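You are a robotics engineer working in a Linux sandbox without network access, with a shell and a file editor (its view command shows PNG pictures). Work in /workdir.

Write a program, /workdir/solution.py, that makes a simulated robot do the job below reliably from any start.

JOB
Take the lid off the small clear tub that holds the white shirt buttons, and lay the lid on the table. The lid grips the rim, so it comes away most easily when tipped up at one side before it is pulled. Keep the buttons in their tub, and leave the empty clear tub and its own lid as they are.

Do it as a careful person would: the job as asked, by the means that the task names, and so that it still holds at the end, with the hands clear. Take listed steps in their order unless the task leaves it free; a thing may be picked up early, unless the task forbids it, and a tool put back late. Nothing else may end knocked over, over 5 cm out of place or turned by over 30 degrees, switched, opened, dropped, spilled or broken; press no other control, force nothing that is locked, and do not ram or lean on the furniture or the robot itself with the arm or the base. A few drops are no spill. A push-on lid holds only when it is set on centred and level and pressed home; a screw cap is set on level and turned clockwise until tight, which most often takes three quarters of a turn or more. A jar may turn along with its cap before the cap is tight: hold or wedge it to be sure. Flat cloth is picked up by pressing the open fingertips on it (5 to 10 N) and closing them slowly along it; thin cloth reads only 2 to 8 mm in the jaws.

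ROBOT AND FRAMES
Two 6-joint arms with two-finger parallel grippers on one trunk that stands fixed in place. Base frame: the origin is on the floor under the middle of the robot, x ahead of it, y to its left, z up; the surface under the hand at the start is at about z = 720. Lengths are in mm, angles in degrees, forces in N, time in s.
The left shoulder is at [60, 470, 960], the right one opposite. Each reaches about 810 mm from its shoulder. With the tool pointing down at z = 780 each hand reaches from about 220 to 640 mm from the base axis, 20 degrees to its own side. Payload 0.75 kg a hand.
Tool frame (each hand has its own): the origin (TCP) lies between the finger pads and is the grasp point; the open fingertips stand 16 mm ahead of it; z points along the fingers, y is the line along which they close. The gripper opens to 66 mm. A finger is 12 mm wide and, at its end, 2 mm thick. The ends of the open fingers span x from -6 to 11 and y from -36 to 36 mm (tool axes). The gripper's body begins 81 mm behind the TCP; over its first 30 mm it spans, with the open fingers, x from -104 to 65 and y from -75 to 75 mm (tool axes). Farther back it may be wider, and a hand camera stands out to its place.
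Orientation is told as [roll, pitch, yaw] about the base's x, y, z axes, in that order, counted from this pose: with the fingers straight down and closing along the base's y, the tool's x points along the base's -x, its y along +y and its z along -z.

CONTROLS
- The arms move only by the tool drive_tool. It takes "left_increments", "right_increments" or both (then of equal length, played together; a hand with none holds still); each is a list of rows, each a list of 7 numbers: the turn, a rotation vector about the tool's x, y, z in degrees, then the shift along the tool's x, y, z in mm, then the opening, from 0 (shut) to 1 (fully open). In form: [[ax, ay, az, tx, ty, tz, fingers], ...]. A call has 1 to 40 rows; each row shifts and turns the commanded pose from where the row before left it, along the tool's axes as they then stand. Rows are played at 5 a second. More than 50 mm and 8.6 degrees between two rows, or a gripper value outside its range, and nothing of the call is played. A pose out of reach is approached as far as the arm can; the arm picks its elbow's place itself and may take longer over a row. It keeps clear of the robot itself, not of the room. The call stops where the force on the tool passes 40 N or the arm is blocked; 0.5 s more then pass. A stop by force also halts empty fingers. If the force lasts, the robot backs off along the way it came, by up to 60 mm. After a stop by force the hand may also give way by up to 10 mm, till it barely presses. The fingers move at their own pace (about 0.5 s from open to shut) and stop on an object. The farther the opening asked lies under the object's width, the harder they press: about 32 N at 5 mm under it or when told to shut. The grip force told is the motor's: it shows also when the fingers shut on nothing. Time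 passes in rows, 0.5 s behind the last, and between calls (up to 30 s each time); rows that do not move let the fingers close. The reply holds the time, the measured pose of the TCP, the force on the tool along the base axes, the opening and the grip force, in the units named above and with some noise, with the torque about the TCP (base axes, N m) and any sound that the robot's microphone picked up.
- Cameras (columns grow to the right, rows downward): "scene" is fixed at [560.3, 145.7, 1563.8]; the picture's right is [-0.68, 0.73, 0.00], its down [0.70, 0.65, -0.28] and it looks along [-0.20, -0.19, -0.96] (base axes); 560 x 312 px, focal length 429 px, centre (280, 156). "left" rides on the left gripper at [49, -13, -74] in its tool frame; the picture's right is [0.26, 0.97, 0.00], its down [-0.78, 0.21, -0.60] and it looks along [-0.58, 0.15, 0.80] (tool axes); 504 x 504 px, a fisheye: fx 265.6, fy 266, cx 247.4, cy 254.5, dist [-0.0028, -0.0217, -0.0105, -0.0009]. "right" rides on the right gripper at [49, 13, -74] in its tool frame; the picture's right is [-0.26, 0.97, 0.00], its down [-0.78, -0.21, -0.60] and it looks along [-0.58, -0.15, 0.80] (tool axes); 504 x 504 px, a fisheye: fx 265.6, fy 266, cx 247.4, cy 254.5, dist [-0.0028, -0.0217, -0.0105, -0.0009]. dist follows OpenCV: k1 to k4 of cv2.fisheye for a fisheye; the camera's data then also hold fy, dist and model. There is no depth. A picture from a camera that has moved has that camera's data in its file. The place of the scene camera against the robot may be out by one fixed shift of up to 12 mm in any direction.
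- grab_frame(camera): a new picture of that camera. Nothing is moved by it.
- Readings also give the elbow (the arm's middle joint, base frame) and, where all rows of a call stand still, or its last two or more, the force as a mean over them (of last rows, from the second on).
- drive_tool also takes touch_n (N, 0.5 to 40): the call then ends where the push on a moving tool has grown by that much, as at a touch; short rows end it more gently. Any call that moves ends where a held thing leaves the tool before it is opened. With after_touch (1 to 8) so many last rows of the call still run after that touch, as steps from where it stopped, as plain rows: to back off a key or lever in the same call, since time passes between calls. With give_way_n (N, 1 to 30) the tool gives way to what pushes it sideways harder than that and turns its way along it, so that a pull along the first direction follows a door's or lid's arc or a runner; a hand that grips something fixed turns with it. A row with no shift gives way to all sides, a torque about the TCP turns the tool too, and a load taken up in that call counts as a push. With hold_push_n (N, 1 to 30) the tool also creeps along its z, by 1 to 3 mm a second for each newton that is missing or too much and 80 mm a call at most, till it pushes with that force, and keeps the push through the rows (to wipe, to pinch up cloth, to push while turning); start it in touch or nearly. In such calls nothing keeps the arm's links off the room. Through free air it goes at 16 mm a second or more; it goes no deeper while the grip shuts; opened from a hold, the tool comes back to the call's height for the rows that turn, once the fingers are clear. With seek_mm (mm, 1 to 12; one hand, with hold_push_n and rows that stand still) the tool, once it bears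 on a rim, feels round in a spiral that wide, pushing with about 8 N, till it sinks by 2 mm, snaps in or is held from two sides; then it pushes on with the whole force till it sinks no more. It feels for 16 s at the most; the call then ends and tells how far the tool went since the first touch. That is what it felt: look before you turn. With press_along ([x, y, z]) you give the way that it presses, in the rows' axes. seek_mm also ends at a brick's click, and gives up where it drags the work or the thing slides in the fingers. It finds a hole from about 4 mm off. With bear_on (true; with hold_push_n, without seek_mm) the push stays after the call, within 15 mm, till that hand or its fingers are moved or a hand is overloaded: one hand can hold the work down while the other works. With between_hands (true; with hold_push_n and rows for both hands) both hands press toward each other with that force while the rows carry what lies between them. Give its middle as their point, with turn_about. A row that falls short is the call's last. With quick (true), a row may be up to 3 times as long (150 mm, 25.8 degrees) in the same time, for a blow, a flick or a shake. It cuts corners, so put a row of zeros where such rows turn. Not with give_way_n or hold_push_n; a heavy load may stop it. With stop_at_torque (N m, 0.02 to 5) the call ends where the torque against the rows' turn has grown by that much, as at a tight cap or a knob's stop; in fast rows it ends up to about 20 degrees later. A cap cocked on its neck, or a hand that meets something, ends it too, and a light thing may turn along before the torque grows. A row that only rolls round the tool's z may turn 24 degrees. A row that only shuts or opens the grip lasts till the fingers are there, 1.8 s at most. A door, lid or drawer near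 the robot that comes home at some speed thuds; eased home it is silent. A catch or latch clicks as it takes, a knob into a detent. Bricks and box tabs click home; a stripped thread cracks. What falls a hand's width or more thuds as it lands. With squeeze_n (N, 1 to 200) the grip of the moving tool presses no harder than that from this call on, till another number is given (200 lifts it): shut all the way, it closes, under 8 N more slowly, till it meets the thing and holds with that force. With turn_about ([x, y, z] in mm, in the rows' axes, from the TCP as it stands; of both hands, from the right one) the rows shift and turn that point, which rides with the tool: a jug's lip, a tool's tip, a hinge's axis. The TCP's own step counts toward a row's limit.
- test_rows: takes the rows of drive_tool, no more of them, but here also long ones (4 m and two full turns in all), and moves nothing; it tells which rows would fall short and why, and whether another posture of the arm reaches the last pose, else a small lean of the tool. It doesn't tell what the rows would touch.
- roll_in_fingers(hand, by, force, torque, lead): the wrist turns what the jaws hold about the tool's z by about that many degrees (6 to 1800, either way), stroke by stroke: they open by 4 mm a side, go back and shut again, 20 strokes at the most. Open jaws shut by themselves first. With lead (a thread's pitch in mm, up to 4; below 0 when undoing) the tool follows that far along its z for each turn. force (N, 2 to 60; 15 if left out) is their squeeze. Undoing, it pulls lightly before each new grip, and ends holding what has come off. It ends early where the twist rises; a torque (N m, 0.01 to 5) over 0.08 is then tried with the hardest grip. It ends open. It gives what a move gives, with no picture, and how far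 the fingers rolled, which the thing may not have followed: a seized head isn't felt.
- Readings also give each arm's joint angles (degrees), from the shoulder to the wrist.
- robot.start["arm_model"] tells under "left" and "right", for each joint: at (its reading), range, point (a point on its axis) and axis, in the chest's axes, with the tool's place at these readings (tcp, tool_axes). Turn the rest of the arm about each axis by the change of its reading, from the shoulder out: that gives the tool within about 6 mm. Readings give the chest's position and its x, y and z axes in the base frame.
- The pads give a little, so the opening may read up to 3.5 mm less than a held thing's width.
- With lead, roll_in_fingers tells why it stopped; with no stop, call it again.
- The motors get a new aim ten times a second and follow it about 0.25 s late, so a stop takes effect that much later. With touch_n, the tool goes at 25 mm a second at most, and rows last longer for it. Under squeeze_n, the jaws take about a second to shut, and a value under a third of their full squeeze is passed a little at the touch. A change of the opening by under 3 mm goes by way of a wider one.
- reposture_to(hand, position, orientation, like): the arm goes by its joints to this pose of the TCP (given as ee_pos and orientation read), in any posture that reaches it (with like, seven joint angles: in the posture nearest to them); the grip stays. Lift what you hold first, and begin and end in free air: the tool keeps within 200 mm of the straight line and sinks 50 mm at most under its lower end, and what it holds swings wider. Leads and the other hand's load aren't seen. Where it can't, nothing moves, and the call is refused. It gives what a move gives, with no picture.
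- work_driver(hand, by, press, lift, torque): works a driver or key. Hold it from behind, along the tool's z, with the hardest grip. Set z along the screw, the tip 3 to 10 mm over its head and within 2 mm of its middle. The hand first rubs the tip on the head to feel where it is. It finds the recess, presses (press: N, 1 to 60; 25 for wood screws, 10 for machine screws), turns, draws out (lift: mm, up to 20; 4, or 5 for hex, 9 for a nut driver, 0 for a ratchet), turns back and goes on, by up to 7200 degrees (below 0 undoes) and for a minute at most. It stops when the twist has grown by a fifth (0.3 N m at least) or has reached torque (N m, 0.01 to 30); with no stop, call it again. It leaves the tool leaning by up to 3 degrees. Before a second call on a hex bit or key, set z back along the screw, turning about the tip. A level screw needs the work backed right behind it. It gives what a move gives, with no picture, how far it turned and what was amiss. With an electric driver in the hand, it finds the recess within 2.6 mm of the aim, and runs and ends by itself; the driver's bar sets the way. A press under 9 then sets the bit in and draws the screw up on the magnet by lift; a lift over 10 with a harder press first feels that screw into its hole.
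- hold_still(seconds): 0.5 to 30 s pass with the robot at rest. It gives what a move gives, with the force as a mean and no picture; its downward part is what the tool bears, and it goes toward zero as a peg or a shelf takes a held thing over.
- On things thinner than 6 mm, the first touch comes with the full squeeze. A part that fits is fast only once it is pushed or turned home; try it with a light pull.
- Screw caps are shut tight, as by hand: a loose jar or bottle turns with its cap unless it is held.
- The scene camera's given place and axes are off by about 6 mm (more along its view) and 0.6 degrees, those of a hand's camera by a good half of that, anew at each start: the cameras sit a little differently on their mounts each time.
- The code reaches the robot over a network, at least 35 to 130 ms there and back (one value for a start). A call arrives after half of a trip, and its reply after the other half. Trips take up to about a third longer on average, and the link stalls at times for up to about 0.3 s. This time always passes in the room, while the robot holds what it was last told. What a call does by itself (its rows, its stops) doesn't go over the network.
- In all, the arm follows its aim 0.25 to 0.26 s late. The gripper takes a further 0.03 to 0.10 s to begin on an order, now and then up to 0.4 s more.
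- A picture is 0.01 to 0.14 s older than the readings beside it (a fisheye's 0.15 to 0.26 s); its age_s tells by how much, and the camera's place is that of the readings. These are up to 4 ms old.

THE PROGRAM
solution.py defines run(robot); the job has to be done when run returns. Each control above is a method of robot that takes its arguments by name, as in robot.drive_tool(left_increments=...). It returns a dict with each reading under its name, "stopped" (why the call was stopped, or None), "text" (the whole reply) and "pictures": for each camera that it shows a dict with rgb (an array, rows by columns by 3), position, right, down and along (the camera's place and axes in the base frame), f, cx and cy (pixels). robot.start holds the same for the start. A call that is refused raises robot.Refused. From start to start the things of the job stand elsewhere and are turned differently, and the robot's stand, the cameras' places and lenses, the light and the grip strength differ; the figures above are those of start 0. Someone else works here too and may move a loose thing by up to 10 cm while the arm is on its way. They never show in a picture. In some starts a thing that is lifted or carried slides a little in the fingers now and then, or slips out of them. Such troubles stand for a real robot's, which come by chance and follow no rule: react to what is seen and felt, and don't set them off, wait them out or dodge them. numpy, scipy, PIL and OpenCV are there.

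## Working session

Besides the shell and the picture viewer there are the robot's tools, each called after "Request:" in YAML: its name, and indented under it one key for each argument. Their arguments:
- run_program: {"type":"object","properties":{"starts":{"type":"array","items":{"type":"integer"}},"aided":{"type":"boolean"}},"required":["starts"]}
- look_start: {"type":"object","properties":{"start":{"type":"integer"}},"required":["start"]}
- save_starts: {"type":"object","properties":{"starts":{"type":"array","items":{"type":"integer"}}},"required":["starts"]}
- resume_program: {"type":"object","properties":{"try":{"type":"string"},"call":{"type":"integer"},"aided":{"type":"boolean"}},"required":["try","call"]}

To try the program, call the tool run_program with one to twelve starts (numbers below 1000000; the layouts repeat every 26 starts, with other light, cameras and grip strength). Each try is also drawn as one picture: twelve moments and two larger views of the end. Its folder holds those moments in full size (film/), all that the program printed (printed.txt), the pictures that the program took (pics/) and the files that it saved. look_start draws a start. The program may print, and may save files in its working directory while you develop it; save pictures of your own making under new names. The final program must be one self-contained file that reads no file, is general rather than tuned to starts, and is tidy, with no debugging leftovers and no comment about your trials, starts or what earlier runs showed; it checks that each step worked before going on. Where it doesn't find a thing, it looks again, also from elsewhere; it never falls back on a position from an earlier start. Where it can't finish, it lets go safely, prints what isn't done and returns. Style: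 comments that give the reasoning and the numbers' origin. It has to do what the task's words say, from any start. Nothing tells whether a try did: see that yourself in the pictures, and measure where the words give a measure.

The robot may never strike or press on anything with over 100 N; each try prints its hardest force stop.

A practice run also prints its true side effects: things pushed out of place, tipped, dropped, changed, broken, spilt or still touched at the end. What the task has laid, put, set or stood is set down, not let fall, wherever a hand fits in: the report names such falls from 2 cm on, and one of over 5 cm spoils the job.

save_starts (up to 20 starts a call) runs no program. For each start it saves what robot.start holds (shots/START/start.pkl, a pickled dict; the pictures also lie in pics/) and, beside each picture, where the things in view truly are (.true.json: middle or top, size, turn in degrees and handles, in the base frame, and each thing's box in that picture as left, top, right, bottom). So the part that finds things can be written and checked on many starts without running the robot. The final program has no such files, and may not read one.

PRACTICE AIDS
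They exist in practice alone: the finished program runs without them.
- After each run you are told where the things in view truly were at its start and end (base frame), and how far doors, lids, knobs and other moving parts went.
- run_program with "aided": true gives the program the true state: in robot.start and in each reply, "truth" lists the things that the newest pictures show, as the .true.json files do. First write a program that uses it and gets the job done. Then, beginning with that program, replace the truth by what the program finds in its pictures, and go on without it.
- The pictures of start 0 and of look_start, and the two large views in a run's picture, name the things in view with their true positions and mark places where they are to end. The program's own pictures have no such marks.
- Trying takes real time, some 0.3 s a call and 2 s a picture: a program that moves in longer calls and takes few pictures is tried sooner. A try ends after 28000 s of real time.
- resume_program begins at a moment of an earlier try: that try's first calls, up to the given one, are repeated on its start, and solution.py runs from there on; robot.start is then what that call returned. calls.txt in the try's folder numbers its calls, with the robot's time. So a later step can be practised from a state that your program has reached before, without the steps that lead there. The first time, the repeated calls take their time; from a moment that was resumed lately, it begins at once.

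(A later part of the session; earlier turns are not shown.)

Request:
run_program:
  starts: [164,165,166,167,168,169,170,171,172,173,174,175]

```text
start 164: the program ran to its end; ended at 161 s after 85 calls; force stops 0; side effects: none; picture: runs/046_start164/film.png
truly, at the start (base frame, mm): shirt button tub middle [560.0, 79.0, 782.0], turned 0.0 degrees; white table top [570.0, 165.0, 720.0], turned -90.0 degrees; shirt button tub lid middle [560.0, 79.0, 801.0], turned 0.0 degrees; scale middle [427.0, -260.0, 729.0], turned -87.0 degrees; 11 mm shirt button middle [548.0, 98.0, 766.0], turned -6.0 degrees; 11 mm shirt button middle [547.0, 83.0, 766.0], turned -8.0 degrees; 11 mm shirt button middle [562.0, 97.0, 766.0], turned 50.0 degrees; 11 mm shirt button middle [544.0, 64.0, 766.0], turned -4.0 degrees; scale tare button middle [344.0, -319.0, 739.0], slid to -0.0 (shut 0.0, open 2.0); 11 mm shirt button middle [560.0, 77.0, 766.0], turned 58.0 degrees; 11 mm shirt button middle [557.0, 64.0, 766.0], turned 74.0 degrees; 11 mm shirt button middle [576.0, 94.0, 766.0], turned 82.0 degrees; 11 mm shirt button middle [573.0, 79.0, 766.0], turned 41.0 degrees; 11 mm shirt button middle [572.0, 61.0, 766.0], turned 41.0 degrees; sorting tub lid middle [590.0, 80.0, 758.0], turned -90.0 degrees; sorting tub middle [590.0, 80.0, 740.0], turned -90.0 degrees
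truly, at the end (base frame, mm): shirt button tub middle [560.0, 85.0, 782.0], turned -2.0 degrees; white table top [570.0, 165.0, 720.0], turned -90.0 degrees; scale middle [427.0, -260.0, 729.0], turned -87.0 degrees; shirt button tub lid middle [414.0, 93.0, 723.0], turned -5.0 degrees; 11 mm shirt button middle [549.0, 103.0, 766.0], turned -8.0 degrees; 11 mm shirt button middle [548.0, 88.0, 766.0], turned -10.0 degrees; 11 mm shirt button middle [563.0, 102.0, 766.0], turned 48.0 degrees; scale tare button middle [344.0, -319.0, 739.0], slid to -0.0 (shut 0.0, open 2.0); 11 mm shirt button middle [544.0, 69.0, 766.0], turned -6.0 degrees; 11 mm shirt button middle [561.0, 82.0, 766.0], turned 56.0 degrees; 11 mm shirt button middle [557.0, 69.0, 766.0], turned 72.0 degrees; 11 mm shirt button middle [577.0, 98.0, 766.0], turned 79.0 degrees; 11 mm shirt button middle [574.0, 83.0, 766.0], turned 39.0 degrees; 11 mm shirt button middle [572.0, 66.0, 766.0], turned 39.0 degrees; sorting tub lid middle [590.0, 80.0, 758.0], turned -90.0 degrees; sorting tub middle [590.0, 80.0, 740.0], turned -90.0 degrees
truly, parts that move: scale tare button slides from 0 (shut) to 2 (open) mm: -0 at the start, -0 to -0 on the way, -0 at the end

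start 165: the program ran to its end; ended at 153 s after 85 calls; force stops 0; side effects: none; picture: runs/046_start165/film.png
truly, at the start (base frame, mm): shirt button tub middle [560.0, 79.0, 782.0], turned 0.0 degrees; white table top [570.0, 165.0, 720.0], turned -90.0 degrees; scale tare button middle [447.0, -320.0, 739.0], slid to -0.0 (shut 0.0, open 2.0); scale middle [530.0, -260.0, 729.0], turned -87.0 degrees; shirt button tub lid middle [560.0, 79.0, 801.0], turned 0.0 degrees; 15 mm domed button middle [486.0, 411.0, 727.0], turned -26.0 degrees; 12.5 mm flower button middle [506.0, 403.0, 730.0], turned 52.0 degrees; 15 mm domed button middle [499.0, 412.0, 729.0], turned 84.0 degrees; 15 mm flower button middle [496.0, 410.0, 726.0], turned 81.0 degrees; 12.5 mm button middle [512.0, 404.0, 726.0], turned 176.0 degrees; 12.5 mm button middle [508.0, 415.0, 730.0], turned -54.0 degrees; 10 mm button middle [526.0, 405.0, 731.0], turned -140.0 degrees; 15 mm button middle [498.0, 424.0, 730.0], turned 48.0 degrees; 11 mm shirt button middle [562.0, 97.0, 766.0], turned 50.0 degrees; 12.5 mm domed button middle [540.0, 405.0, 734.0], turned -161.0 degrees; 12.5 mm button middle [535.0, 403.0, 729.0], turned 42.0 degrees
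truly, at the end (base frame, mm): shirt button tub middle [561.0, 73.0, 782.0], turned 2.0 degrees; white table top [570.0, 165.0, 720.0], turned -90.0 degrees; scale tare button middle [447.0, -320.0, 739.0], slid to -0.0 (shut 0.0, open 2.0); scale middle [530.0, -260.0, 729.0], turned -87.0 degrees; shirt button tub lid middle [423.0, 93.0, 723.0], turned 2.0 degrees; 12.5 mm button middle [508.0, 415.0, 730.0], turned -54.0 degrees; 11 mm shirt button middle [549.0, 91.0, 766.0], turned -4.0 degrees; 15 mm button middle [498.0, 424.0, 730.0], turned 48.0 degrees; 12.5 mm domed button middle [540.0, 405.0, 734.0], turned -161.0 degrees; 12.5 mm button middle [535.0, 403.0, 729.0], turned 42.0 degrees; 12.5 mm button middle [524.0, 407.0, 726.0], turned 144.0 degrees; 11 mm shirt button middle [546.0, 57.0, 766.0], turned -3.0 degrees; 15 mm flower button middle [515.0, 426.0, 730.0], turned 102.0 degrees; 12.5 mm flower button middle [535.0, 403.0, 726.0], turned 172.0 degrees; 11 mm shirt button middle [563.0, 91.0, 766.0], turned 52.0 degrees; 11 mm shirt button middle [548.0, 76.0, 766.0], turned -6.0 degrees
truly, parts that move: scale tare button slides from 0 (shut) to 2 (open) mm: -0 at the start, -0 to -0 on the way, -0 at the end

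start 166: the program ran to its end; ended at 261 s after 131 calls; force stops 0; side effects: shirt button tipped; picture: runs/046_start166/film.png
truly, at the start (base frame, mm): shirt button tub middle [560.0, 79.0, 782.0], turned 0.0 degrees; white table top [570.0, 165.0, 720.0], turned -90.0 degrees; shirt button tub lid middle [560.0, 79.0, 801.0], turned 0.0 degrees; scale tare button middle [487.0, -211.0, 739.0], slid to -0.0 (shut 0.0, open 2.0); 11 mm shirt button middle [544.0, 63.0, 766.0], turned -4.0 degrees; 11 mm shirt button middle [573.0, 79.0, 766.0], turned 41.0 degrees; scale middle [570.0, -151.0, 729.0], turned -87.0 degrees; thread spool middle [420.0, -301.0, 741.0], turned -90.0 degrees; 11 mm shirt button middle [576.0, 94.0, 766.0], turned 82.0 degrees; sorting tub lid middle [590.0, 80.0, 758.0], turned -90.0 degrees; sorting tub middle [590.0, 80.0, 740.0], turned -90.0 degrees; 15 mm domed button middle [486.0, 411.0, 727.0], turned -26.0 degrees; thread spool middle [435.0, -361.0, 741.0], turned -90.0 degrees; 12.5 mm flower button middle [506.0, 403.0, 730.0], turned 52.0 degrees; 15 mm flower button middle [496.0, 410.0, 726.0], turned 81.0 degrees; 15 mm domed button middle [499.0, 412.0, 729.0], turned 84.0 degrees
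truly, at the end (base frame, mm): shirt button tub middle [568.0, 84.0, 782.0], turned 6.0 degrees; white table top [570.0, 165.0, 720.0], turned -90.0 degrees; scale tare button middle [487.0, -211.0, 739.0], slid to -0.0 (shut 0.0, open 2.0); shirt button tub lid middle [438.0, 111.0, 723.0], turned 5.0 degrees; 11 mm shirt button middle [557.0, 62.0, 766.0], turned 3.0 degrees; 11 mm shirt button middle [551.0, 85.0, 766.0], turned -4.0 degrees; 11 mm shirt button middle [569.0, 66.0, 766.0], turned 81.0 degrees; 11 mm shirt button middle [555.0, 95.0, 766.0], turned 2.0 degrees; 11 mm shirt button middle [569.0, 83.0, 766.0], turned 65.0 degrees; thread spool middle [420.0, -301.0, 741.0], turned -90.0 degrees; scale middle [570.0, -151.0, 729.0], turned -87.0 degrees; 11 mm shirt button middle [595.0, 50.0, 766.0], turned 51.0 degrees; 11 mm shirt button middle [569.0, 100.0, 766.0], turned 57.0 degrees; 11 mm shirt button middle [582.0, 83.0, 766.0], turned 49.0 degrees; sorting tub lid middle [591.0, 82.0, 758.0], turned -90.0 degrees; 11 mm shirt button middle [584.0, 100.0, 766.0], turned 89.0 degrees
truly, parts that move: scale tare button slides from 0 (shut) to 2 (open) mm: -0 at the start, -0 to -0 on the way, -0 at the end

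start 167: the program ran to its end; ended at 162 s after 84 calls; force stops 0; side effects: none; picture: runs/046_start167/film.png
truly, at the start (base frame, mm): shirt button tub middle [560.0, 79.0, 782.0], turned 0.0 degrees; white table top [570.0, 165.0, 720.0], turned -90.0 degrees; shirt button tub lid middle [560.0, 79.0, 801.0], turned 0.0 degrees; 11 mm shirt button middle [548.0, 98.0, 766.0], turned -6.0 degrees; scale middle [380.0, -260.0, 729.0], turned -87.0 degrees; 11 mm shirt button middle [562.0, 97.0, 766.0], turned 50.0 degrees; 11 mm shirt button middle [557.0, 64.0, 766.0], turned 74.0 degrees; 11 mm shirt button middle [572.0, 61.0, 766.0], turned 41.0 degrees; sorting tub lid middle [590.0, 80.0, 758.0], turned -90.0 degrees; scale tare button middle [297.0, -319.0, 739.0], slid to -0.0 (shut 0.0, open 2.0); 15 mm domed button middle [485.0, 411.0, 727.0], turned -26.0 degrees; 12.5 mm flower button middle [505.0, 403.0, 730.0], turned 52.0 degrees; 15 mm flower button middle [495.0, 410.0, 726.0], turned 81.0 degrees; sorting tub middle [590.0, 80.0, 740.0], turned -90.0 degrees; 15 mm domed button middle [499.0, 413.0, 729.0], turned 84.0 degrees; 12.5 mm button middle [512.0, 405.0, 726.0], turned 176.0 degrees
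truly, at the end (base frame, mm): shirt button tub middle [562.0, 72.0, 782.0], turned -1.0 degrees; white table top [570.0, 165.0, 720.0], turned -90.0 degrees; shirt button tub lid middle [426.0, 95.0, 723.0], turned 0.0 degrees; scale middle [380.0, -260.0, 729.0], turned -87.0 degrees; 11 mm shirt button middle [551.0, 90.0, 766.0], turned -6.0 degrees; 11 mm shirt button middle [550.0, 75.0, 766.0], turned -8.0 degrees; 11 mm shirt button middle [547.0, 57.0, 766.0], turned -4.0 degrees; 11 mm shirt button middle [564.0, 89.0, 766.0], turned 50.0 degrees; 11 mm shirt button middle [560.0, 57.0, 766.0], turned 74.0 degrees; 11 mm shirt button middle [563.0, 70.0, 766.0], turned 57.0 degrees; 11 mm shirt button middle [579.0, 86.0, 766.0], turned 81.0 degrees; 11 mm shirt button middle [576.0, 71.0, 766.0], turned 41.0 degrees; 11 mm shirt button middle [575.0, 54.0, 766.0], turned 41.0 degrees; scale tare button middle [297.0, -319.0, 739.0], slid to -0.0 (shut 0.0, open 2.0); sorting tub lid middle [590.0, 80.0, 758.0], turned -90.0 degrees; 15 mm domed button middle [485.0, 411.0, 727.0], turned -26.0 degrees
truly, parts that move: scale tare button slides from 0 (shut) to 2 (open) mm: -0 at the start, -0 to -0 on the way, -0 at the end

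start 168: the program ran to its end; ended at 152 s after 85 calls; force stops 0; side effects: none; picture: runs/046_start168/film.png
truly, at the start (base frame, mm): shirt button tub middle [560.0, 29.0, 782.0], turned 0.0 degrees; white table top [570.0, 115.0, 720.0], turned -90.0 degrees; scale middle [466.0, -310.0, 729.0], turned -87.0 degrees; scale tare button middle [383.0, -370.0, 739.0], slid to -0.0 (shut 0.0, open 2.0); 15 mm domed button middle [486.0, 361.0, 727.0], turned -26.0 degrees; 15 mm domed button middle [499.0, 362.0, 729.0], turned 84.0 degrees; shirt button tub lid middle [560.0, 29.0, 801.0], turned 0.0 degrees; 12.5 mm button middle [508.0, 365.0, 730.0], turned -54.0 degrees; 15 mm button middle [498.0, 374.0, 730.0], turned 48.0 degrees; 12.5 mm button middle [512.0, 354.0, 726.0], turned 176.0 degrees; 10 mm button middle [526.0, 355.0, 731.0], turned -140.0 degrees; 12.5 mm domed button middle [540.0, 355.0, 734.0], turned -161.0 degrees; 12.5 mm button middle [535.0, 353.0, 729.0], turned 42.0 degrees; 12.5 mm button middle [524.0, 357.0, 726.0], turned 144.0 degrees; 15 mm flower button middle [515.0, 376.0, 730.0], turned 102.0 degrees; 12.5 mm flower button middle [535.0, 353.0, 726.0], turned 172.0 degrees
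truly, at the end (base frame, mm): shirt button tub middle [557.0, 26.0, 782.0], turned -2.0 degrees; white table top [570.0, 115.0, 720.0], turned -90.0 degrees; scale middle [466.0, -310.0, 729.0], turned -87.0 degrees; scale tare button middle [383.0, -370.0, 739.0], slid to -0.0 (shut 0.0, open 2.0); 15 mm domed button middle [486.0, 361.0, 727.0], turned -26.0 degrees; 15 mm domed button middle [499.0, 362.0, 729.0], turned 84.0 degrees; 12.5 mm button middle [508.0, 365.0, 730.0], turned -54.0 degrees; 15 mm button middle [498.0, 374.0, 730.0], turned 48.0 degrees; 12.5 mm domed button middle [540.0, 355.0, 734.0], turned -161.0 degrees; 11 mm shirt button middle [541.0, 10.0, 766.0], turned -6.0 degrees; shirt button tub lid middle [416.0, 54.0, 723.0], turned 1.0 degrees; 15 mm flower button middle [515.0, 376.0, 730.0], turned 102.0 degrees; 15 mm flower button middle [531.0, 373.0, 731.0], turned -61.0 degrees; 11 mm shirt button middle [546.0, 45.0, 766.0], turned -7.0 degrees; 15 mm domed button middle [547.0, 358.0, 732.0], turned 43.0 degrees; 15 mm flower button middle [519.0, 387.0, 733.0], turned -81.0 degrees
truly, parts that move: scale tare button slides from 0 (shut) to 2 (open) mm: -0 at the start, -0 to -0 on the way, -0 at the end

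start 169: the program ran to its end; ended at 155 s after 85 calls; force stops 0; side effects: none; picture: runs/046_start169/film.png
truly, at the start (base frame, mm): shirt button tub middle [560.0, 79.0, 782.0], turned 0.0 degrees; white table top [570.0, 165.0, 720.0], turned -90.0 degrees; shirt button tub lid middle [560.0, 79.0, 801.0], turned 0.0 degrees; 11 mm shirt button middle [572.0, 61.0, 766.0], turned 41.0 degrees; sorting tub lid middle [590.0, 80.0, 758.0], turned -90.0 degrees; 15 mm domed button middle [486.0, 411.0, 727.0], turned -26.0 degrees; 12.5 mm flower button middle [506.0, 403.0, 730.0], turned 52.0 degrees; 15 mm flower button middle [496.0, 410.0, 726.0], turned 81.0 degrees; 15 mm domed button middle [499.0, 412.0, 729.0], turned 84.0 degrees; sorting tub middle [590.0, 80.0, 740.0], turned -90.0 degrees; 12.5 mm button middle [512.0, 404.0, 726.0], turned 176.0 degrees; 12.5 mm button middle [508.0, 415.0, 730.0], turned -54.0 degrees; 15 mm button middle [498.0, 424.0, 730.0], turned 48.0 degrees; 10 mm button middle [526.0, 405.0, 731.0], turned -140.0 degrees; 10 mm button middle [486.0, 430.0, 728.0], turned -159.0 degrees; 12.5 mm button middle [524.0, 407.0, 726.0], turned 144.0 degrees
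truly, at the end (base frame, mm): shirt button tub middle [559.0, 75.0, 782.0], turned 0.0 degrees; white table top [570.0, 165.0, 720.0], turned -90.0 degrees; shirt button tub lid middle [420.0, 92.0, 723.0], turned -1.0 degrees; 11 mm shirt button middle [547.0, 93.0, 766.0], turned -5.0 degrees; 11 mm shirt button middle [543.0, 59.0, 766.0], turned -4.0 degrees; 11 mm shirt button middle [547.0, 77.0, 766.0], turned -7.0 degrees; 11 mm shirt button middle [561.0, 92.0, 766.0], turned 51.0 degrees; 11 mm shirt button middle [556.0, 59.0, 766.0], turned 75.0 degrees; 11 mm shirt button middle [560.0, 73.0, 766.0], turned 58.0 degrees; 11 mm shirt button middle [575.0, 89.0, 766.0], turned 82.0 degrees; 11 mm shirt button middle [573.0, 74.0, 766.0], turned 41.0 degrees; 11 mm shirt button middle [572.0, 57.0, 766.0], turned 42.0 degrees; sorting tub lid middle [590.0, 80.0, 758.0], turned -90.0 degrees; 15 mm domed button middle [486.0, 411.0, 727.0], turned -26.0 degrees; 12.5 mm flower button middle [506.0, 403.0, 730.0], turned 52.0 degrees; 15 mm flower button middle [496.0, 410.0, 726.0], turned 81.0 degrees
truly, parts that move: scale tare button slides from 0 (shut) to 2 (open) mm: -0 at the start, -0 to -0 on the way, -0 at the end

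start 170: the program ran to its end; ended at 159 s after 85 calls; force stops 0; side effects: none; picture: runs/046_start170/film.png
truly, at the start (base frame, mm): shirt button tub middle [560.0, 79.0, 782.0], turned 0.0 degrees; white table top [570.0, 165.0, 720.0], turned -90.0 degrees; 12.5 mm flower button middle [506.0, 403.0, 730.0], turned 52.0 degrees; 15 mm domed button middle [486.0, 411.0, 727.0], turned -26.0 degrees; 15 mm domed button middle [499.0, 412.0, 729.0], turned 84.0 degrees; 10 mm button middle [526.0, 405.0, 731.0], turned -140.0 degrees; 12.5 mm button middle [508.0, 415.0, 730.0], turned -54.0 degrees; 12.5 mm domed button middle [540.0, 405.0, 734.0], turned -161.0 degrees; 15 mm button middle [498.0, 424.0, 730.0], turned 48.0 degrees; 12.5 mm button middle [512.0, 404.0, 726.0], turned 176.0 degrees; 15 mm flower button middle [515.0, 426.0, 730.0], turned 102.0 degrees; 10 mm button middle [486.0, 430.0, 728.0], turned -159.0 degrees; mixed button tub middle [543.0, 433.0, 745.0], turned -93.0 degrees; 12.5 mm button middle [520.0, 416.0, 728.0], turned -97.0 degrees; 15 mm domed button middle [547.0, 408.0, 732.0], turned 43.0 degrees; 15 mm flower button middle [531.0, 423.0, 731.0], turned -61.0 degrees
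truly, at the end (base frame, mm): shirt button tub middle [561.0, 75.0, 782.0], turned -1.0 degrees; white table top [570.0, 165.0, 720.0], turned -90.0 degrees; 15 mm domed button middle [486.0, 411.0, 727.0], turned -26.0 degrees; 15 mm domed button middle [499.0, 412.0, 729.0], turned 84.0 degrees; 15 mm flower button middle [496.0, 410.0, 726.0], turned 81.0 degrees; 15 mm button middle [498.0, 424.0, 730.0], turned 48.0 degrees; 12.5 mm domed button middle [540.0, 405.0, 734.0], turned -161.0 degrees; 15 mm flower button middle [515.0, 426.0, 730.0], turned 102.0 degrees; 10 mm button middle [486.0, 430.0, 728.0], turned -159.0 degrees; mixed button tub middle [543.0, 433.0, 745.0], turned -93.0 degrees; 15 mm flower button middle [531.0, 423.0, 731.0], turned -61.0 degrees; 15 mm domed button middle [547.0, 408.0, 732.0], turned 43.0 degrees; 12.5 mm button middle [494.0, 427.0, 726.0], turned -141.0 degrees; 15 mm flower button middle [519.0, 437.0, 733.0], turned -81.0 degrees; 15 mm flower button middle [561.0, 402.0, 732.0], turned -62.0 degrees; 12.5 mm flower button middle [486.0, 442.0, 728.0], turned -63.0 degrees

start 171: the program ran to its end; ended at 157 s after 86 calls; force stops 0; side effects: none; picture: runs/046_start171/film.png
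truly, at the start (base frame, mm): shirt button tub middle [560.0, 79.0, 782.0], turned 0.0 degrees; white table top [570.0, 165.0, 720.0], turned -90.0 degrees; shirt button tub lid middle [560.0, 79.0, 801.0], turned 0.0 degrees; scale middle [403.0, -260.0, 729.0], turned -87.0 degrees; 11 mm shirt button middle [573.0, 79.0, 766.0], turned 41.0 degrees; scale tare button middle [320.0, -319.0, 739.0], slid to -0.0 (shut 0.0, open 2.0); sorting tub lid middle [590.0, 80.0, 758.0], turned -90.0 degrees; sorting tub middle [590.0, 80.0, 740.0], turned -90.0 degrees; 15 mm domed button middle [485.0, 411.0, 727.0], turned -26.0 degrees; 12.5 mm flower button middle [505.0, 403.0, 730.0], turned 52.0 degrees; 15 mm flower button middle [495.0, 410.0, 726.0], turned 81.0 degrees; 15 mm domed button middle [499.0, 413.0, 729.0], turned 84.0 degrees; 12.5 mm button middle [512.0, 405.0, 726.0], turned 176.0 degrees; 12.5 mm button middle [508.0, 415.0, 730.0], turned -53.0 degrees; 10 mm button middle [526.0, 405.0, 731.0], turned -140.0 degrees; 15 mm button middle [498.0, 424.0, 730.0], turned 48.0 degrees
truly, at the end (base frame, mm): shirt button tub middle [560.0, 76.0, 782.0], turned 1.0 degrees; white table top [570.0, 165.0, 720.0], turned -90.0 degrees; shirt button tub lid middle [423.0, 112.0, 723.0], turned 2.0 degrees; 11 mm shirt button middle [548.0, 94.0, 766.0], turned -4.0 degrees; scale middle [403.0, -260.0, 729.0], turned -87.0 degrees; 11 mm shirt button middle [547.0, 78.0, 766.0], turned -6.0 degrees; 11 mm shirt button middle [562.0, 93.0, 766.0], turned 51.0 degrees; 11 mm shirt button middle [561.0, 73.0, 766.0], turned 59.0 degrees; 11 mm shirt button middle [558.0, 60.0, 766.0], turned 75.0 degrees; 11 mm shirt button middle [576.0, 90.0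, 766.0], turned 83.0 degrees; 11 mm shirt button middle [574.0, 75.0, 766.0], turned 42.0 degrees; scale tare button middle [320.0, -319.0, 739.0], slid to -0.0 (shut 0.0, open 2.0); 11 mm shirt button middle [573.0, 58.0, 766.0], turned 42.0 degrees; sorting tub lid middle [590.0, 80.0, 758.0], turned -90.0 degrees; sorting tub middle [590.0, 80.0, 740.0], turned -90.0 degrees; 15 mm domed button middle [485.0, 411.0, 727.0], turned -26.0 degrees
truly, parts that move: scale tare button slides from 0 (shut) to 2 (open) mm: -0 at the start, -0 to -0 on the way, -0 at the end

start 172: the program ran to its end; ended at 157 s after 87 calls; force stops 0; side effects: none; picture: runs/046_start172/film.png
truly, at the start (base frame, mm): shirt button tub middle [560.0, 79.0, 782.0], turned 0.0 degrees; white table top [570.0, 165.0, 720.0], turned -90.0 degrees; scale tare button middle [487.0, -283.0, 739.0], slid to -0.0 (shut 0.0, open 2.0); shirt button tub lid middle [560.0, 79.0, 801.0], turned 0.0 degrees; 11 mm shirt button middle [544.0, 63.0, 766.0], turned -4.0 degrees; scale middle [570.0, -223.0, 729.0], turned -87.0 degrees; 11 mm shirt button middle [557.0, 64.0, 766.0], turned 74.0 degrees; 11 mm shirt button middle [547.0, 82.0, 766.0], turned -8.0 degrees; 11 mm shirt button middle [572.0, 61.0, 766.0], turned 41.0 degrees; 11 mm shirt button middle [560.0, 77.0, 766.0], turned 58.0 degrees; 11 mm shirt button middle [548.0, 98.0, 766.0], turned -6.0 degrees; 11 mm shirt button middle [573.0, 79.0, 766.0], turned 41.0 degrees; 11 mm shirt button middle [562.0, 97.0, 766.0], turned 50.0 degrees; 11 mm shirt button middle [576.0, 94.0, 766.0], turned 82.0 degrees; sorting tub lid middle [590.0, 80.0, 758.0], turned -90.0 degrees; thread spool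 middle [420.0, -373.0, 741.0], turned -90.0 degrees
truly, at the end (base frame, mm): shirt button tub middle [561.0, 71.0, 782.0], turned 0.0 degrees; white table top [570.0, 165.0, 720.0], turned -90.0 degrees; scale tare button middle [487.0, -283.0, 739.0], slid to -0.0 (shut 0.0, open 2.0); 11 mm shirt button middle [545.0, 55.0, 766.0], turned -4.0 degrees; scale middle [570.0, -223.0, 729.0], turned -87.0 degrees; 11 mm shirt button middle [558.0, 56.0, 766.0], turned 75.0 degrees; shirt button tub lid middle [420.0, 85.0, 723.0], turned 0.0 degrees; 11 mm shirt button middle [548.0, 74.0, 766.0], turned -7.0 degrees; 11 mm shirt button middle [573.0, 53.0, 766.0], turned 41.0 degrees; 11 mm shirt button middle [562.0, 69.0, 766.0], turned 58.0 degrees; 11 mm shirt button middle [549.0, 90.0, 766.0], turned -6.0 degrees; 11 mm shirt button middle [575.0, 71.0, 766.0], turned 41.0 degrees; 11 mm shirt button middle [562.0, 89.0, 766.0], turned 50.0 degrees; 11 mm shirt button middle [577.0, 85.0, 766.0], turned 82.0 degrees; sorting tub lid middle [590.0, 80.0, 758.0], turned -90.0 degrees; thread spool middle [420.0, -373.0, 741.0], turned -90.0 degrees
truly, parts that move: scale tare button slides from 0 (shut) to 2 (open) mm: -0 at the start, -0 to -0 on the way, -0 at the end

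start 173: the program ran to its end; ended at 160 s after 87 calls; force stops 0; side effects: none; picture: runs/046_start173/film.png
truly, at the start (base frame, mm): shirt button tub middle [560.0, 79.0, 782.0], turned 0.0 degrees; white table top [570.0, 165.0, 720.0], turned -90.0 degrees; scale middle [412.0, -260.0, 729.0], turned -87.0 degrees; scale tare button middle [329.0, -319.0, 739.0], slid to -0.0 (shut 0.0, open 2.0); shirt button tub lid middle [560.0, 79.0, 801.0], turned 0.0 degrees; sorting tub lid middle [590.0, 80.0, 758.0], turned -90.0 degrees; sorting tub middle [590.0, 80.0, 740.0], turned -90.0 degrees; thread spool middle [262.0, -410.0, 741.0], turned -90.0 degrees; 15 mm domed button middle [486.0, 411.0, 727.0], turned -26.0 degrees; 15 mm domed button middle [499.0, 412.0, 729.0], turned 84.0 degrees; 12.5 mm button middle [508.0, 415.0, 730.0], turned -54.0 degrees; 15 mm button middle [498.0, 424.0, 730.0], turned 48.0 degrees; 12.5 mm domed button middle [540.0, 405.0, 734.0], turned -161.0 degrees; 15 mm flower button middle [515.0, 426.0, 730.0], turned 102.0 degrees; 15 mm flower button middle [531.0, 423.0, 731.0], turned -61.0 degrees; 15 mm domed button middle [547.0, 408.0, 732.0], turned 43.0 degrees
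truly, at the end (base frame, mm): shirt button tub middle [562.0, 74.0, 782.0], turned -3.0 degrees; white table top [570.0, 165.0, 720.0], turned -90.0 degrees; scale middle [412.0, -260.0, 729.0], turned -87.0 degrees; scale tare button middle [329.0, -319.0, 739.0], slid to -0.0 (shut 0.0, open 2.0); shirt button tub lid middle [426.0, 98.0, 723.0], turned -5.0 degrees; 11 mm shirt button middle [574.0, 56.0, 766.0], turned 38.0 degrees; 11 mm shirt button middle [550.0, 77.0, 766.0], turned -11.0 degrees; 11 mm shirt button middle [563.0, 72.0, 766.0], turned 55.0 degrees; 11 mm shirt button middle [576.0, 72.0, 766.0], turned 38.0 degrees; 11 mm shirt button middle [551.0, 93.0, 766.0], turned -8.0 degrees; 11 mm shirt button middle [565.0, 91.0, 766.0], turned 47.0 degrees; 11 mm shirt button middle [580.0, 87.0, 766.0], turned 79.0 degrees; sorting tub lid middle [590.0, 80.0, 758.0], turned -90.0 degrees; thread spool middle [262.0, -410.0, 741.0], turned -90.0 degrees; sorting tub middle [590.0, 80.0, 740.0], turned -90.0 degrees; 15 mm domed button middle [486.0, 411.0, 727.0], turned -26.0 degrees
truly, parts that move: scale tare button slides from 0 (shut) to 2 (open) mm: -0 at the start, -0 to -0 on the way, -0 at the end

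start 174: the program ran to its end; ended at 158 s after 85 calls; force stops 0; side effects: none; picture: runs/046_start174/film.png
truly, at the start (base frame, mm): shirt button tub middle [560.0, 29.0, 782.0], turned 0.0 degrees; white table top [570.0, 115.0, 720.0], turned -90.0 degrees; shirt button tub lid middle [560.0, 29.0, 801.0], turned 0.0 degrees; 11 mm shirt button middle [562.0, 47.0, 766.0], turned 50.0 degrees; 15 mm domed button middle [486.0, 361.0, 727.0], turned -26.0 degrees; 12.5 mm flower button middle [506.0, 353.0, 730.0], turned 52.0 degrees; 15 mm flower button middle [496.0, 360.0, 726.0], turned 81.0 degrees; 15 mm domed button middle [499.0, 362.0, 729.0], turned 84.0 degrees; 12.5 mm button middle [512.0, 354.0, 726.0], turned 176.0 degrees; 12.5 mm button middle [508.0, 365.0, 730.0], turned -54.0 degrees; 15 mm button middle [498.0, 374.0, 730.0], turned 48.0 degrees; 10 mm button middle [526.0, 355.0, 731.0], turned -140.0 degrees; sorting tub lid middle [590.0, 30.0, 758.0], turned -90.0 degrees; 12.5 mm button middle [524.0, 357.0, 726.0], turned 144.0 degrees; 12.5 mm button middle [535.0, 353.0, 729.0], turned 42.0 degrees; 12.5 mm button middle [520.0, 366.0, 728.0], turned -97.0 degrees
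truly, at the end (base frame, mm): shirt button tub middle [560.0, 28.0, 782.0], turned -2.0 degrees; white table top [570.0, 115.0, 720.0], turned -90.0 degrees; shirt button tub lid middle [422.0, 51.0, 723.0], turned -3.0 degrees; 11 mm shirt button middle [549.0, 46.0, 766.0], turned -6.0 degrees; 11 mm shirt button middle [548.0, 30.0, 766.0], turned -8.0 degrees; 11 mm shirt button middle [563.0, 45.0, 766.0], turned 49.0 degrees; 11 mm shirt button middle [545.0, 12.0, 766.0], turned -5.0 degrees; 11 mm shirt button middle [562.0, 26.0, 766.0], turned 56.0 degrees; 15 mm domed button middle [486.0, 361.0, 727.0], turned -26.0 degrees; 11 mm shirt button middle [578.0, 41.0, 766.0], turned 80.0 degrees; 12.5 mm flower button middle [506.0, 353.0, 730.0], turned 52.0 degrees; 11 mm shirt button middle [558.0, 12.0, 766.0], turned 73.0 degrees; 15 mm flower button middle [496.0, 360.0, 726.0], turned 81.0 degrees; 11 mm shirt button middle [575.0, 27.0, 766.0], turned 39.0 degrees; 15 mm domed button middle [499.0, 362.0, 729.0], turned 84.0 degrees; 12.5 mm button middle [512.0, 354.0, 726.0], turned 176.0 degrees
truly, parts that move: scale tare button slides from 0 (shut) to 2 (open) mm: -0 at the start, -0 to -0 on the way, -0 at the end

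start 175: the program ran to its end; ended at 151 s after 83 calls; force stops 0; side effects: none; picture: runs/046_start175/film.png
truly, at the start (base frame, mm): shirt button tub middle [560.0, 29.0, 782.0], turned 0.0 degrees; white table top [570.0, 115.0, 720.0], turned -90.0 degrees; shirt button tub lid middle [560.0, 29.0, 801.0], turned 0.0 degrees; scale tare button middle [570.0, -369.0, 739.0], slid to -0.0 (shut 0.0, open 2.0); sorting tub lid middle [590.0, 30.0, 758.0], turned -90.0 degrees; scale middle [653.0, -310.0, 729.0], turned -87.0 degrees; thread spool middle [503.0, -460.0, 741.0], turned -90.0 degrees; sorting tub middle [590.0, 30.0, 740.0], turned -90.0 degrees; thread spool middle [518.0, -520.0, 741.0], turned -90.0 degrees; 15 mm domed button middle [485.0, 361.0, 727.0], turned -26.0 degrees; 15 mm domed button middle [499.0, 363.0, 729.0], turned 84.0 degrees; 15 mm button middle [498.0, 374.0, 730.0], turned 48.0 degrees; 12.5 mm button middle [508.0, 365.0, 730.0], turned -53.0 degrees; 15 mm flower button middle [515.0, 376.0, 730.0], turned 102.0 degrees; 12.5 mm domed button middle [540.0, 355.0, 734.0], turned -161.0 degrees; 15 mm flower button middle [531.0, 373.0, 731.0], turned -61.0 degrees
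truly, at the end (base frame, mm): shirt button tub middle [562.0, 23.0, 782.0], turned 1.0 degrees; white table top [570.0, 115.0, 720.0], turned -90.0 degrees; 11 mm shirt button middle [547.0, 6.0, 766.0], turned -3.0 degrees; 11 mm shirt button middle [560.0, 7.0, 766.0], turned 76.0 degrees; scale tare button middle [570.0, -369.0, 739.0], slid to -0.0 (shut 0.0, open 2.0); 11 mm shirt button middle [575.0, 5.0, 766.0], turned 42.0 degrees; 11 mm shirt button middle [550.0, 25.0, 766.0], turned -6.0 degrees; 11 mm shirt button middle [563.0, 20.0, 766.0], turned 59.0 degrees; shirt button tub lid middle [424.0, 48.0, 723.0], turned 2.0 degrees; 11 mm shirt button middle [550.0, 40.0, 766.0], turned -4.0 degrees; 11 mm shirt button middle [576.0, 22.0, 766.0], turned 42.0 degrees; 11 mm shirt button middle [564.0, 40.0, 766.0], turned 52.0 degrees; 11 mm shirt button middle [579.0, 37.0, 766.0], turned 83.0 degrees; scale middle [653.0, -310.0, 729.0], turned -87.0 degrees; sorting tub lid middle [590.0, 30.0, 758.0], turned -90.0 degrees; thread spool middle [503.0, -460.0, 741.0], turned -90.0 degrees
truly, parts that move: scale tare button slides from 0 (shut) to 2 (open) mm: -0 at the start, -0 to -0 on the way, -0 at the end
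```

```bash
cd /workdir && python3 dev/rise.py 'runs/046_*'; for d in runs/046_*; do echo $d; grep -h -E "Setback|Done|Not done" $d/*.txt | sort -u; done; ls runs/046_start166 runs/046_start166/pics; cat runs/046_start166/dbg.txt | cut -c1-220 | head -150
```

```text
runs/046_start164
Done: the lid lies on the table.
runs/046_start165
Done: the lid lies on the table.
runs/046_start166
Done: the lid lies on the table.
Setback: the tub came along with the lid
runs/046_start167
Done: the lid lies on the table.
runs/046_start168
Done: the lid lies on the table.
runs/046_start169
Done: the lid lies on the table.
runs/046_start170
Done: the lid lies on the table.
runs/046_start171
Done: the lid lies on the table.
runs/046_start172
Done: the lid lies on the table.
runs/046_start173
Done: the lid lies on the table.
runs/046_start174
Done: the lid lies on the table.
runs/046_start175
Done: the lid lies on the table.
runs/046_start166:
calls.txt
dbg.txt
f01.pkl
f02.pkl
f03.pkl
f04.pkl
f05.pkl
f06.pkl
f07.pkl
f08.pkl
f09.pkl
f10.pkl
f11.pkl
f12.pkl
f13.pkl
f14.pkl
f15.pkl
f16.pkl
f17.pkl
f18.pkl
f19.pkl
f20.pkl
f21.pkl
f22.pkl
f23.pkl
f24.pkl
f25.pkl
f26.pkl
f27.pkl
f28.pkl
f29.pkl
f31.pkl
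film
film.png
pics
printed.txt
s_101.2.txt
s_105.3.txt
s_107.7.txt
s_112.1.txt
s_113.5.txt
s_116.2.txt
s_180.8.txt
s_184.5.txt
s_205.1.txt
s_208.9.txt
s_211.4.txt
s_213.0.txt
s_214.9.txt
s_218.4.txt
s_221.0.txt
s_228.1.txt
s_232.7.txt
s_236.3.txt
s_239.0.txt
s_48.0.txt
s_50.0.txt
s_52.0.txt
s_54.0.txt
s_56.5.txt
s_66.1.txt
s_80.6.txt
s_84.4.txt
solution.py
v01.jpg
v02.jpg
v03.jpg
v04.jpg
v05.jpg
v06.jpg
v07.jpg
v08.jpg
v09.jpg
v10.jpg
v11.jpg
v12.jpg
v13.jpg
v14.jpg
v15.jpg
v16.jpg
v17.jpg
v18.jpg
v19.jpg
v20.jpg
v21.jpg
v22.jpg
v23.jpg
v24.jpg
v25.jpg
v26.jpg
v27.jpg
v28.jpg
v29.jpg
v30.jpg
v31.jpg

runs/046_start166/pics:
000_left.json
000_left.png
000_right.json
000_right.png
000_scene.json
000_scene.png
001_scene.json
001_scene.png
004_left.json
004_left.png
007_left.json
007_left.png
009_right.json
009_right.png
012_right.json
012_right.png
014_left.json
014_left.png
018_right.json
018_right.png
022_right.json
022_right.png
050_right.json
050_right.png
053_right.json
053_right.png
064_left.json
064_left.png
068_left.json
068_left.png
090_scene.json
090_scene.png
092_left.json
092_left.png
095_left.json
095_left.png
097_right.json
097_right.png
098_right.json
098_right.png
101_right.json
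101_right.png
102_right.json
102_right.png
105_right.json
105_right.png
108_right.json
108_right.png
118_left.json
118_left.png
119_left.json
119_left.png
122_left.json
122_left.png
123_left.json
123_left.png
136_scene.json
136_scene.png
145_left.json
145_left.png
148_right.json
148_right.png
158_scene.json
158_scene.png
mount [ 0.7  1.8 -0.3]
fit1 q0.39 (553.9 75.2 764.6; -1.0 -1.4 -3.9) in lo (0.4 -31.7 42.0; 0.0 0.0 90.2) 
      T: 
fit2 q0.21 (586.5 69.7 720.2; 2.2 -0.8 -93.7) in lo (22.8 16.0 42.0; 0.0 0.0 -87.9) 
fit3 q0.46 (559.2 76.8 770.1; -2.4 -3.4 -2.9) in lo (1.7 -30.2 42.0; 0.0 0.0 90.4) 
mount [-1.6 -2.3  6.4]
fit4 q0.37 (571.2 79.1 756.2; 0.4 2.2 -2.2) in lo (1.5 -30.4 42.0; 0.0 0.0 89.7) 
fit5 q0.35 (574.7 78.6 758.4; 1.4 2.7 -2.2) in lo (0.9 -30.0 42.0; 0.0 0.0 90.5) 
fit6 q0.38 (560.9 77.6 768.8; -1.7 -3.9 -2.5) in lo (1.3 -30.5 42.0; 0.0 0.0 90.6) 
fit7 q0.31 (579.1 78.2 761.3; 1.6 2.1 -2.3) in lo (1.3 -30.1 42.0; 0.0 0.0 90.6) 
fit8 q0.31 (576.8 79.3 762.9; 1.5 2.3 -2.0) in lo (0.6 -29.9 42.0; 0.0 0.0 90.7) 
* touch 48.0 L [ 18.5  55.6  17.3 -15.5  55.6  17.2] F [-0.  2. -2.] g 34.0 0.3 R [ -1.6 -56.9  17.4   2.9 -58.7  22.9] F [ 4.  2. -2.] g 7.3 0.0
    >> heard: snap
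* 5N 50.0 L [ 19.8  56.2  22.9 -14.4  56.5  22.8] F [-2.  5. -8.] g 34.2 0.2 R [ -1.  -53.9  23.8   3.4 -55.6  29.1] F [-3. -8. -8.] g 7.1 0.1
* 8N 52.0 L [ 22.9  57.3  30.7 -11.3  57.6  30.5] F [ 15.   4. -11.] g 34.2 0.2 R [  0.5 -50.4  31.9   4.8 -52.1  37.1] F [ -3. -11.  -8.] g 7.0 0.0
* full 54.0 L [ 22.5  57.4  31.6 -11.7  57.8  31.4] F [-0. 11. -2.] g 34.2 0.3 R [ -0.  -49.6  34.2   4.1 -51.3  39.3] F [  0. -12.  -3.] g 6.8 0.1
gap 12 11.2
    >> heard: pop
gap 16 15.6
* pried 56.5 L [ 21.9  57.2  32.  -12.4  57.7  31.7] F [ 0. 13. -2.] g 34.3 0.9 R [ -3.  -49.   28.8  10.9 -54.6  45.9] F [ 5. -8. -4.] g 22.8 0.2
* off 66.1 L [ 22.1  88.8  34.4 -11.9  89.2  34.2] F [ 21.  -6. -10.] g 34.0 0.1 R [ -2.2 -70.2  34.6  12.  -76.1  52.5] F [ 11.  10. -11.] g 23.6 0.2
fit9 q0.37 (574.7 82.4 760.2; 2.1 3.1 -3.0) in lo (-0.5 -28.5 42.0; 0.0 0.0 89.2) lid (-1.0 -1.0 39.4; -0.9 0.0 0.0)
fit10 q0.34 (580.6 81.7 763.1; 1.9 3.2 -3.1) in lo (-1.1 -28.5 42.0; 0.0 0.0 89.0) lid (0.8 -2.5 38.9; 0.0 0.1 0.0)
* nudged 80.6 L [ 22.   89.4  37.6 -12.   89.7  37.3] F [ 7. -3. -7.] g 34.0 0.1 R [ -3.2 -54.9  34.1   4.4 -57.8  43.2] F [-15. -15.   9.] g 12.2 0.1
* blocked 84.4 L [ 22.3  89.4  38.5 -11.7  89.9  38.2] F [ 5. -2. -6.] g 34.0 0.1 R [ -4.3 -67.4  36.2   3.3 -70.3  45.3] F [ 2.  0. -3.] g 12.2 0.0
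fit11 q0.36 (570.6 83.5 769.3; 0.3 -4.1 -1.2) in lo (-5.2 -27.7 42.0; 0.0 0.0 90.4) lid (-0.7 -3.1 39.4; 2.0 -0.1 1.8)
fit12 q0.29 (571.0 83.3 767.9; -1.7 -2.7 -0.5) in lo (-5.2 -28.6 42.0; 0.0 0.0 91.2) lid (-0.4 -2.4 38.0; -1.2 -1.5 1.0)
* under 101.2 L [ 4.1 52.2 26.8  4.1 45.9 56. ] F [-17.   4.   8.] g 29.9 0.1 R [ -4.2 -66.8  37.8   3.4 -69.7  46.9] F [ 5.  4. -3.] g 12.2 0.2
* hooked 105.3 L [ 5.9 50.  59.2  5.6 43.7 88.4] F [ 19.  -4. -13.] g 29.9 0.1 R [ -4.1 -67.1  37.8   3.5 -70.   46.9] F [ 4.  3. -3.] g 12.2 0.0
* slid 107.7 L [10.4 37.4 64.8 10.4 32.6 94.4] F [-16.  11.   8.] g 29.9 0.1 R [  1.4 -72.6  38.2   9.  -75.7  47.3] F [ 3. -2. -3.] g 12.2 0.1
jam 14.4
* unh 112.1 L [ 2.6 46.6 52.9  2.6 21.2 68.7] F [-20.  11.   2.] g 29.9 0.0 R [ -3.1 -68.4  37.9   4.5 -71.4  47. ] F [ 2.  2. -2.] g 12.2 0.2
* unh 113.5 L [ 5.9 51.9 52.9  6.1 26.6 68.8] F [ 20. -10.  -6.] g 29.9 0.1 R [ -3.2 -68.3  38.    4.4 -71.3  47.1] F [ 2.  0. -2.] g 12.2 0.1
* unh 116.2 L [ 5.2 76.3 52.1  5.4 51.  68. ] F [ 23. -10.  -5.] g 29.9 0.1 R [ -3.3 -68.   38.4   4.3 -71.   47.5] F [-2. -2. -1.] g 12.2 0.0
Setback: the tub came along with the lid
fit13 q0.32 (566.8 67.7 766.7; -1.1 0.6 -3.6) in lo (13.7 -15.9 42.0; 0.0 0.0 91.3) lid (0.4 2.9 38.8; 2.1 1.2 0.6)
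fit14 q0.25 (565.3 83.6 761.6; 1.9 -2.9 -0.1) in lo (-7.3 -21.5 42.0; 0.0 0.0 89.3) lid (-0.5 -0.7 39.8; 2.0 1.0 0.8)
fit15 q0.20 (561.2 76.7 755.6; 1.8 -0.8 1.6) in lo (-11.5 -10.0 42.0; 0.0 0.0 19.1) lid (0.3 -1.0 41.5; 0.9 -0.6 -0.6)
fit16 q0.24 (587.9 76.7 721.9; 3.3 1.2 -93.4) in lo (-17.6 -4.2 42.0; 0.0 0.0 85.8) lid (-2.2 1.3 37.2; 0.1 0.5 1.6)
fit17 q0.20 (569.7 53.9 735.6; 2.6 2.7 -91.3) in lo (40.0 -18.0 42.0; 0.0 0.0 90.6) lid (1.1 2.7 39.7; -1.2 1.0 0.9)
fit18 q0.23 (545.5 97.7 760.4; 3.3 2.0 -89.4) in lo (-22.6 -41.2 42.0; -0.0 0.0 -0.9) lid (2.0 -2.4 37.3; -0.6 1.2 0.9)
fit19 q0.29 (571.1 69.3 768.9; -3.1 -3.5 0.7) in lo (8.7 -19.7 42.0; 0.0 0.0 92.7) lid (0.6 3.0 35.6; 2.3 0.7 0.5)
fit20 q0.24 (581.8 74.5 757.7; -0.1 2.2 -0.3) in lo (7.6 -20.5 42.0; 0.0 0.0 92.8) lid (1.3 5.0 39.7; 3.8 2.4 -0.4)
fit21 q0.25 (575.0 77.1 758.4; 1.9 1.8 -2.4) in lo (7.1 -25.1 42.0; 0.0 0.0 94.4) lid (5.6 0.8 39.9; 1.3 4.0 0.6)
fit22 q0.27 (580.6 77.9 760.4; 1.0 2.8 -1.3) in lo (5.9 -25.3 42.0; 0.0 0.0 94.0) lid (9.5 -2.7 41.6; 3.3 3.5 -0.4)
fit23 q0.32 (581.2 78.3 760.4; 1.2 2.4 0.7) in lo (2.3 -24.2 42.0; 0.0 0.0 94.4) lid (8.0 -5.2 41.8; 3.2 3.5 -0.5)
fit24 q0.35 (580.9 82.4 760.8; 1.8 2.6 3.1) in lo (0.3 -23.2 42.0; 0.0 0.0 95.5) lid (7.6 -4.0 41.2; 3.0 3.6 -2.5)
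fit25 q0.37 (586.4 82.9 764.3; 2.0 2.9 2.2) in lo (0.2 -23.3 42.0; 0.0 0.0 95.8) lid (6.7 -6.3 41.8; 2.3 4.1 -3.4)
* nudged 180.8 L [ 37.2  86.5  28.  -28.4  90.9  33.7] F [-4.  1.  2.] g 66.0 0.1 R [ -4.7 -54.6  33.5   2.9 -57.4  42.5] F [-14. -14.   9.] g 12.1 0.1
* blocked 184.5 L [ 36.9  86.5  27.6 -28.7  91.   33.3] F [-3.  1.  2.] g 66.0 0.0 R [ -4.4 -65.9  35.5   3.  -68.6  44.7] F [-3. -3. -1.] g 12.1 0.1
fit26 q0.25 (582.3 76.0 761.7; -4.6 -6.9 6.6) in lo (-2.2 -24.4 42.0; 0.0 0.0 96.5) lid (6.9 -5.7 40.7; 2.5 3.6 -5.6)
fit27 q0.24 (582.0 84.2 759.8; -16.6 -8.1 6.1) in lo (-2.0 -22.3 42.0; 0.0 0.0 92.4) lid (3.6 -1.0 41.7; 5.1 3.3 -0.2)
fit28 q0.23 (580.4 80.7 766.4; -3.5 -4.4 6.1) in lo (-5.1 -22.6 42.0; 0.0 0.0 96.8) lid (9.8 -4.1 40.2; 1.0 -0.3 -5.5)
fit29 q0.30 (575.9 90.3 769.4; -2.5 -5.4 8.6) in lo (-7.5 -24.4 42.0; 0.0 0.0 98.0) lid (3.4 -4.2 37.6; 0.2 -0.8 -4.3)
* under 205.1 L [ 6.4 50.9 27.5  6.3 44.7 56.7] F [-14.   5.   9.] g 29.9 0.0 R [ -3.6 -65.7  37.9   3.8 -68.5  47.1] F [ 0. -1. -1.] g 12.1 0.1
* hooked 208.9 L [ 8.5 49.9 56.5  8.3 43.6 85.7] F [ 16.  -4. -13.] g 29.9 0.0 R [ -3.6 -65.6  38.    3.8 -68.4  47.1] F [ 0. -0. -2.] g 12.1 0.1
* slid 211.4 L [ 6.2 27.4 65.8  6.1 22.9 95.4] F [-12.   4.   8.] g 29.9 0.0 R [ -3.6 -65.6  38.1   3.8 -68.4  47.2] F [-0.  0. -1.] g 12.1 0.2
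jam -1.1
* slid 213.0 L [ 7.1 16.7 67.6  7.2 12.6 97.2] F [-13.   6.   8.] g 29.9 0.1 R [ -3.6 -65.6  38.2   3.8 -68.4  47.3] F [ 1.  0. -1.] g 12.1 0.0
jam 0.0
* narrow 214.9 L [ 5.9 16.  69.6  5.9 14.6 80.7] F [-14.   5.   8.] g 11.1 0.0 R [ -3.5 -65.6  38.2   3.9 -68.4  47.4] F [ 0. -0. -1.] g 12.1 0.0
* pinched 218.4 L [ 7.1 15.4 73.7  7.1 15.1 75.7] F [-11.   3.   7.] g 2.0 13.4 R [ -3.8 -84.4  45.3   3.8 -87.2  54.3] F [ 14.  12. -11.] g 12.1 0.0
* lifted 221.0 L [ 4.7 16.1 96.2  4.7 15.8 98.1] F [ 16.  -4. -12.] g 2.0 13.1 R [ -3.8 -84.6  45.8   3.7 -87.4  54.8] F [ 12.   9. -11.] g 12.1 0.0
! spot [432.  92.] 0.0
* far edge down 228.1 L [-133.4   45.5   32.7 -133.4   44.5   34.4] F [-8.  4.  8.] g 2.0 13.2 R [ -3.8 -85.1  47.8   3.7 -88.   56.9] F [ 9.  6. -9.] g 12.1 0.1
* lowered 232.7 L [-134.2   66.2  -18.4 -134.    41.2   24.4] F [-8.  4. 10.] g 49.6 0.0 R [ -3.5 -85.2  49.    4.  -88.1  58. ] F [ 8.  6. -8.] g 12.1 0.0
* out 236.3 L [-134.3  113.4  -16.2 -134.3   71.5   10.3] F [ 0.  2. -8.] g 49.6 0.0 R [ -3.7 -84.8  50.2   3.8 -87.7  59.3] F [ 6.  4. -7.] g 12.1 0.1
* laid 239.0 L [-134.3  132.    41.8 -134.5   76.5   76.8] F [ 7. -5. -6.] g 65.6 0.1 R [ -3.5 -84.8  50.8   3.9 -87.7  59.9] F [ 5.  5. -7.] g 12.1 0.1
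! laid 0.33 [ 5.7 -6.4 -7.4  2.   2.7 -6.7]
fit31 q0.34 (581.1 86.9 759.3; 2.1 2.7 3.0) in lo (-1.5 -26.0 42.0; 0.0 0.0 94.8) 
Done: the lid lies on the table.
```

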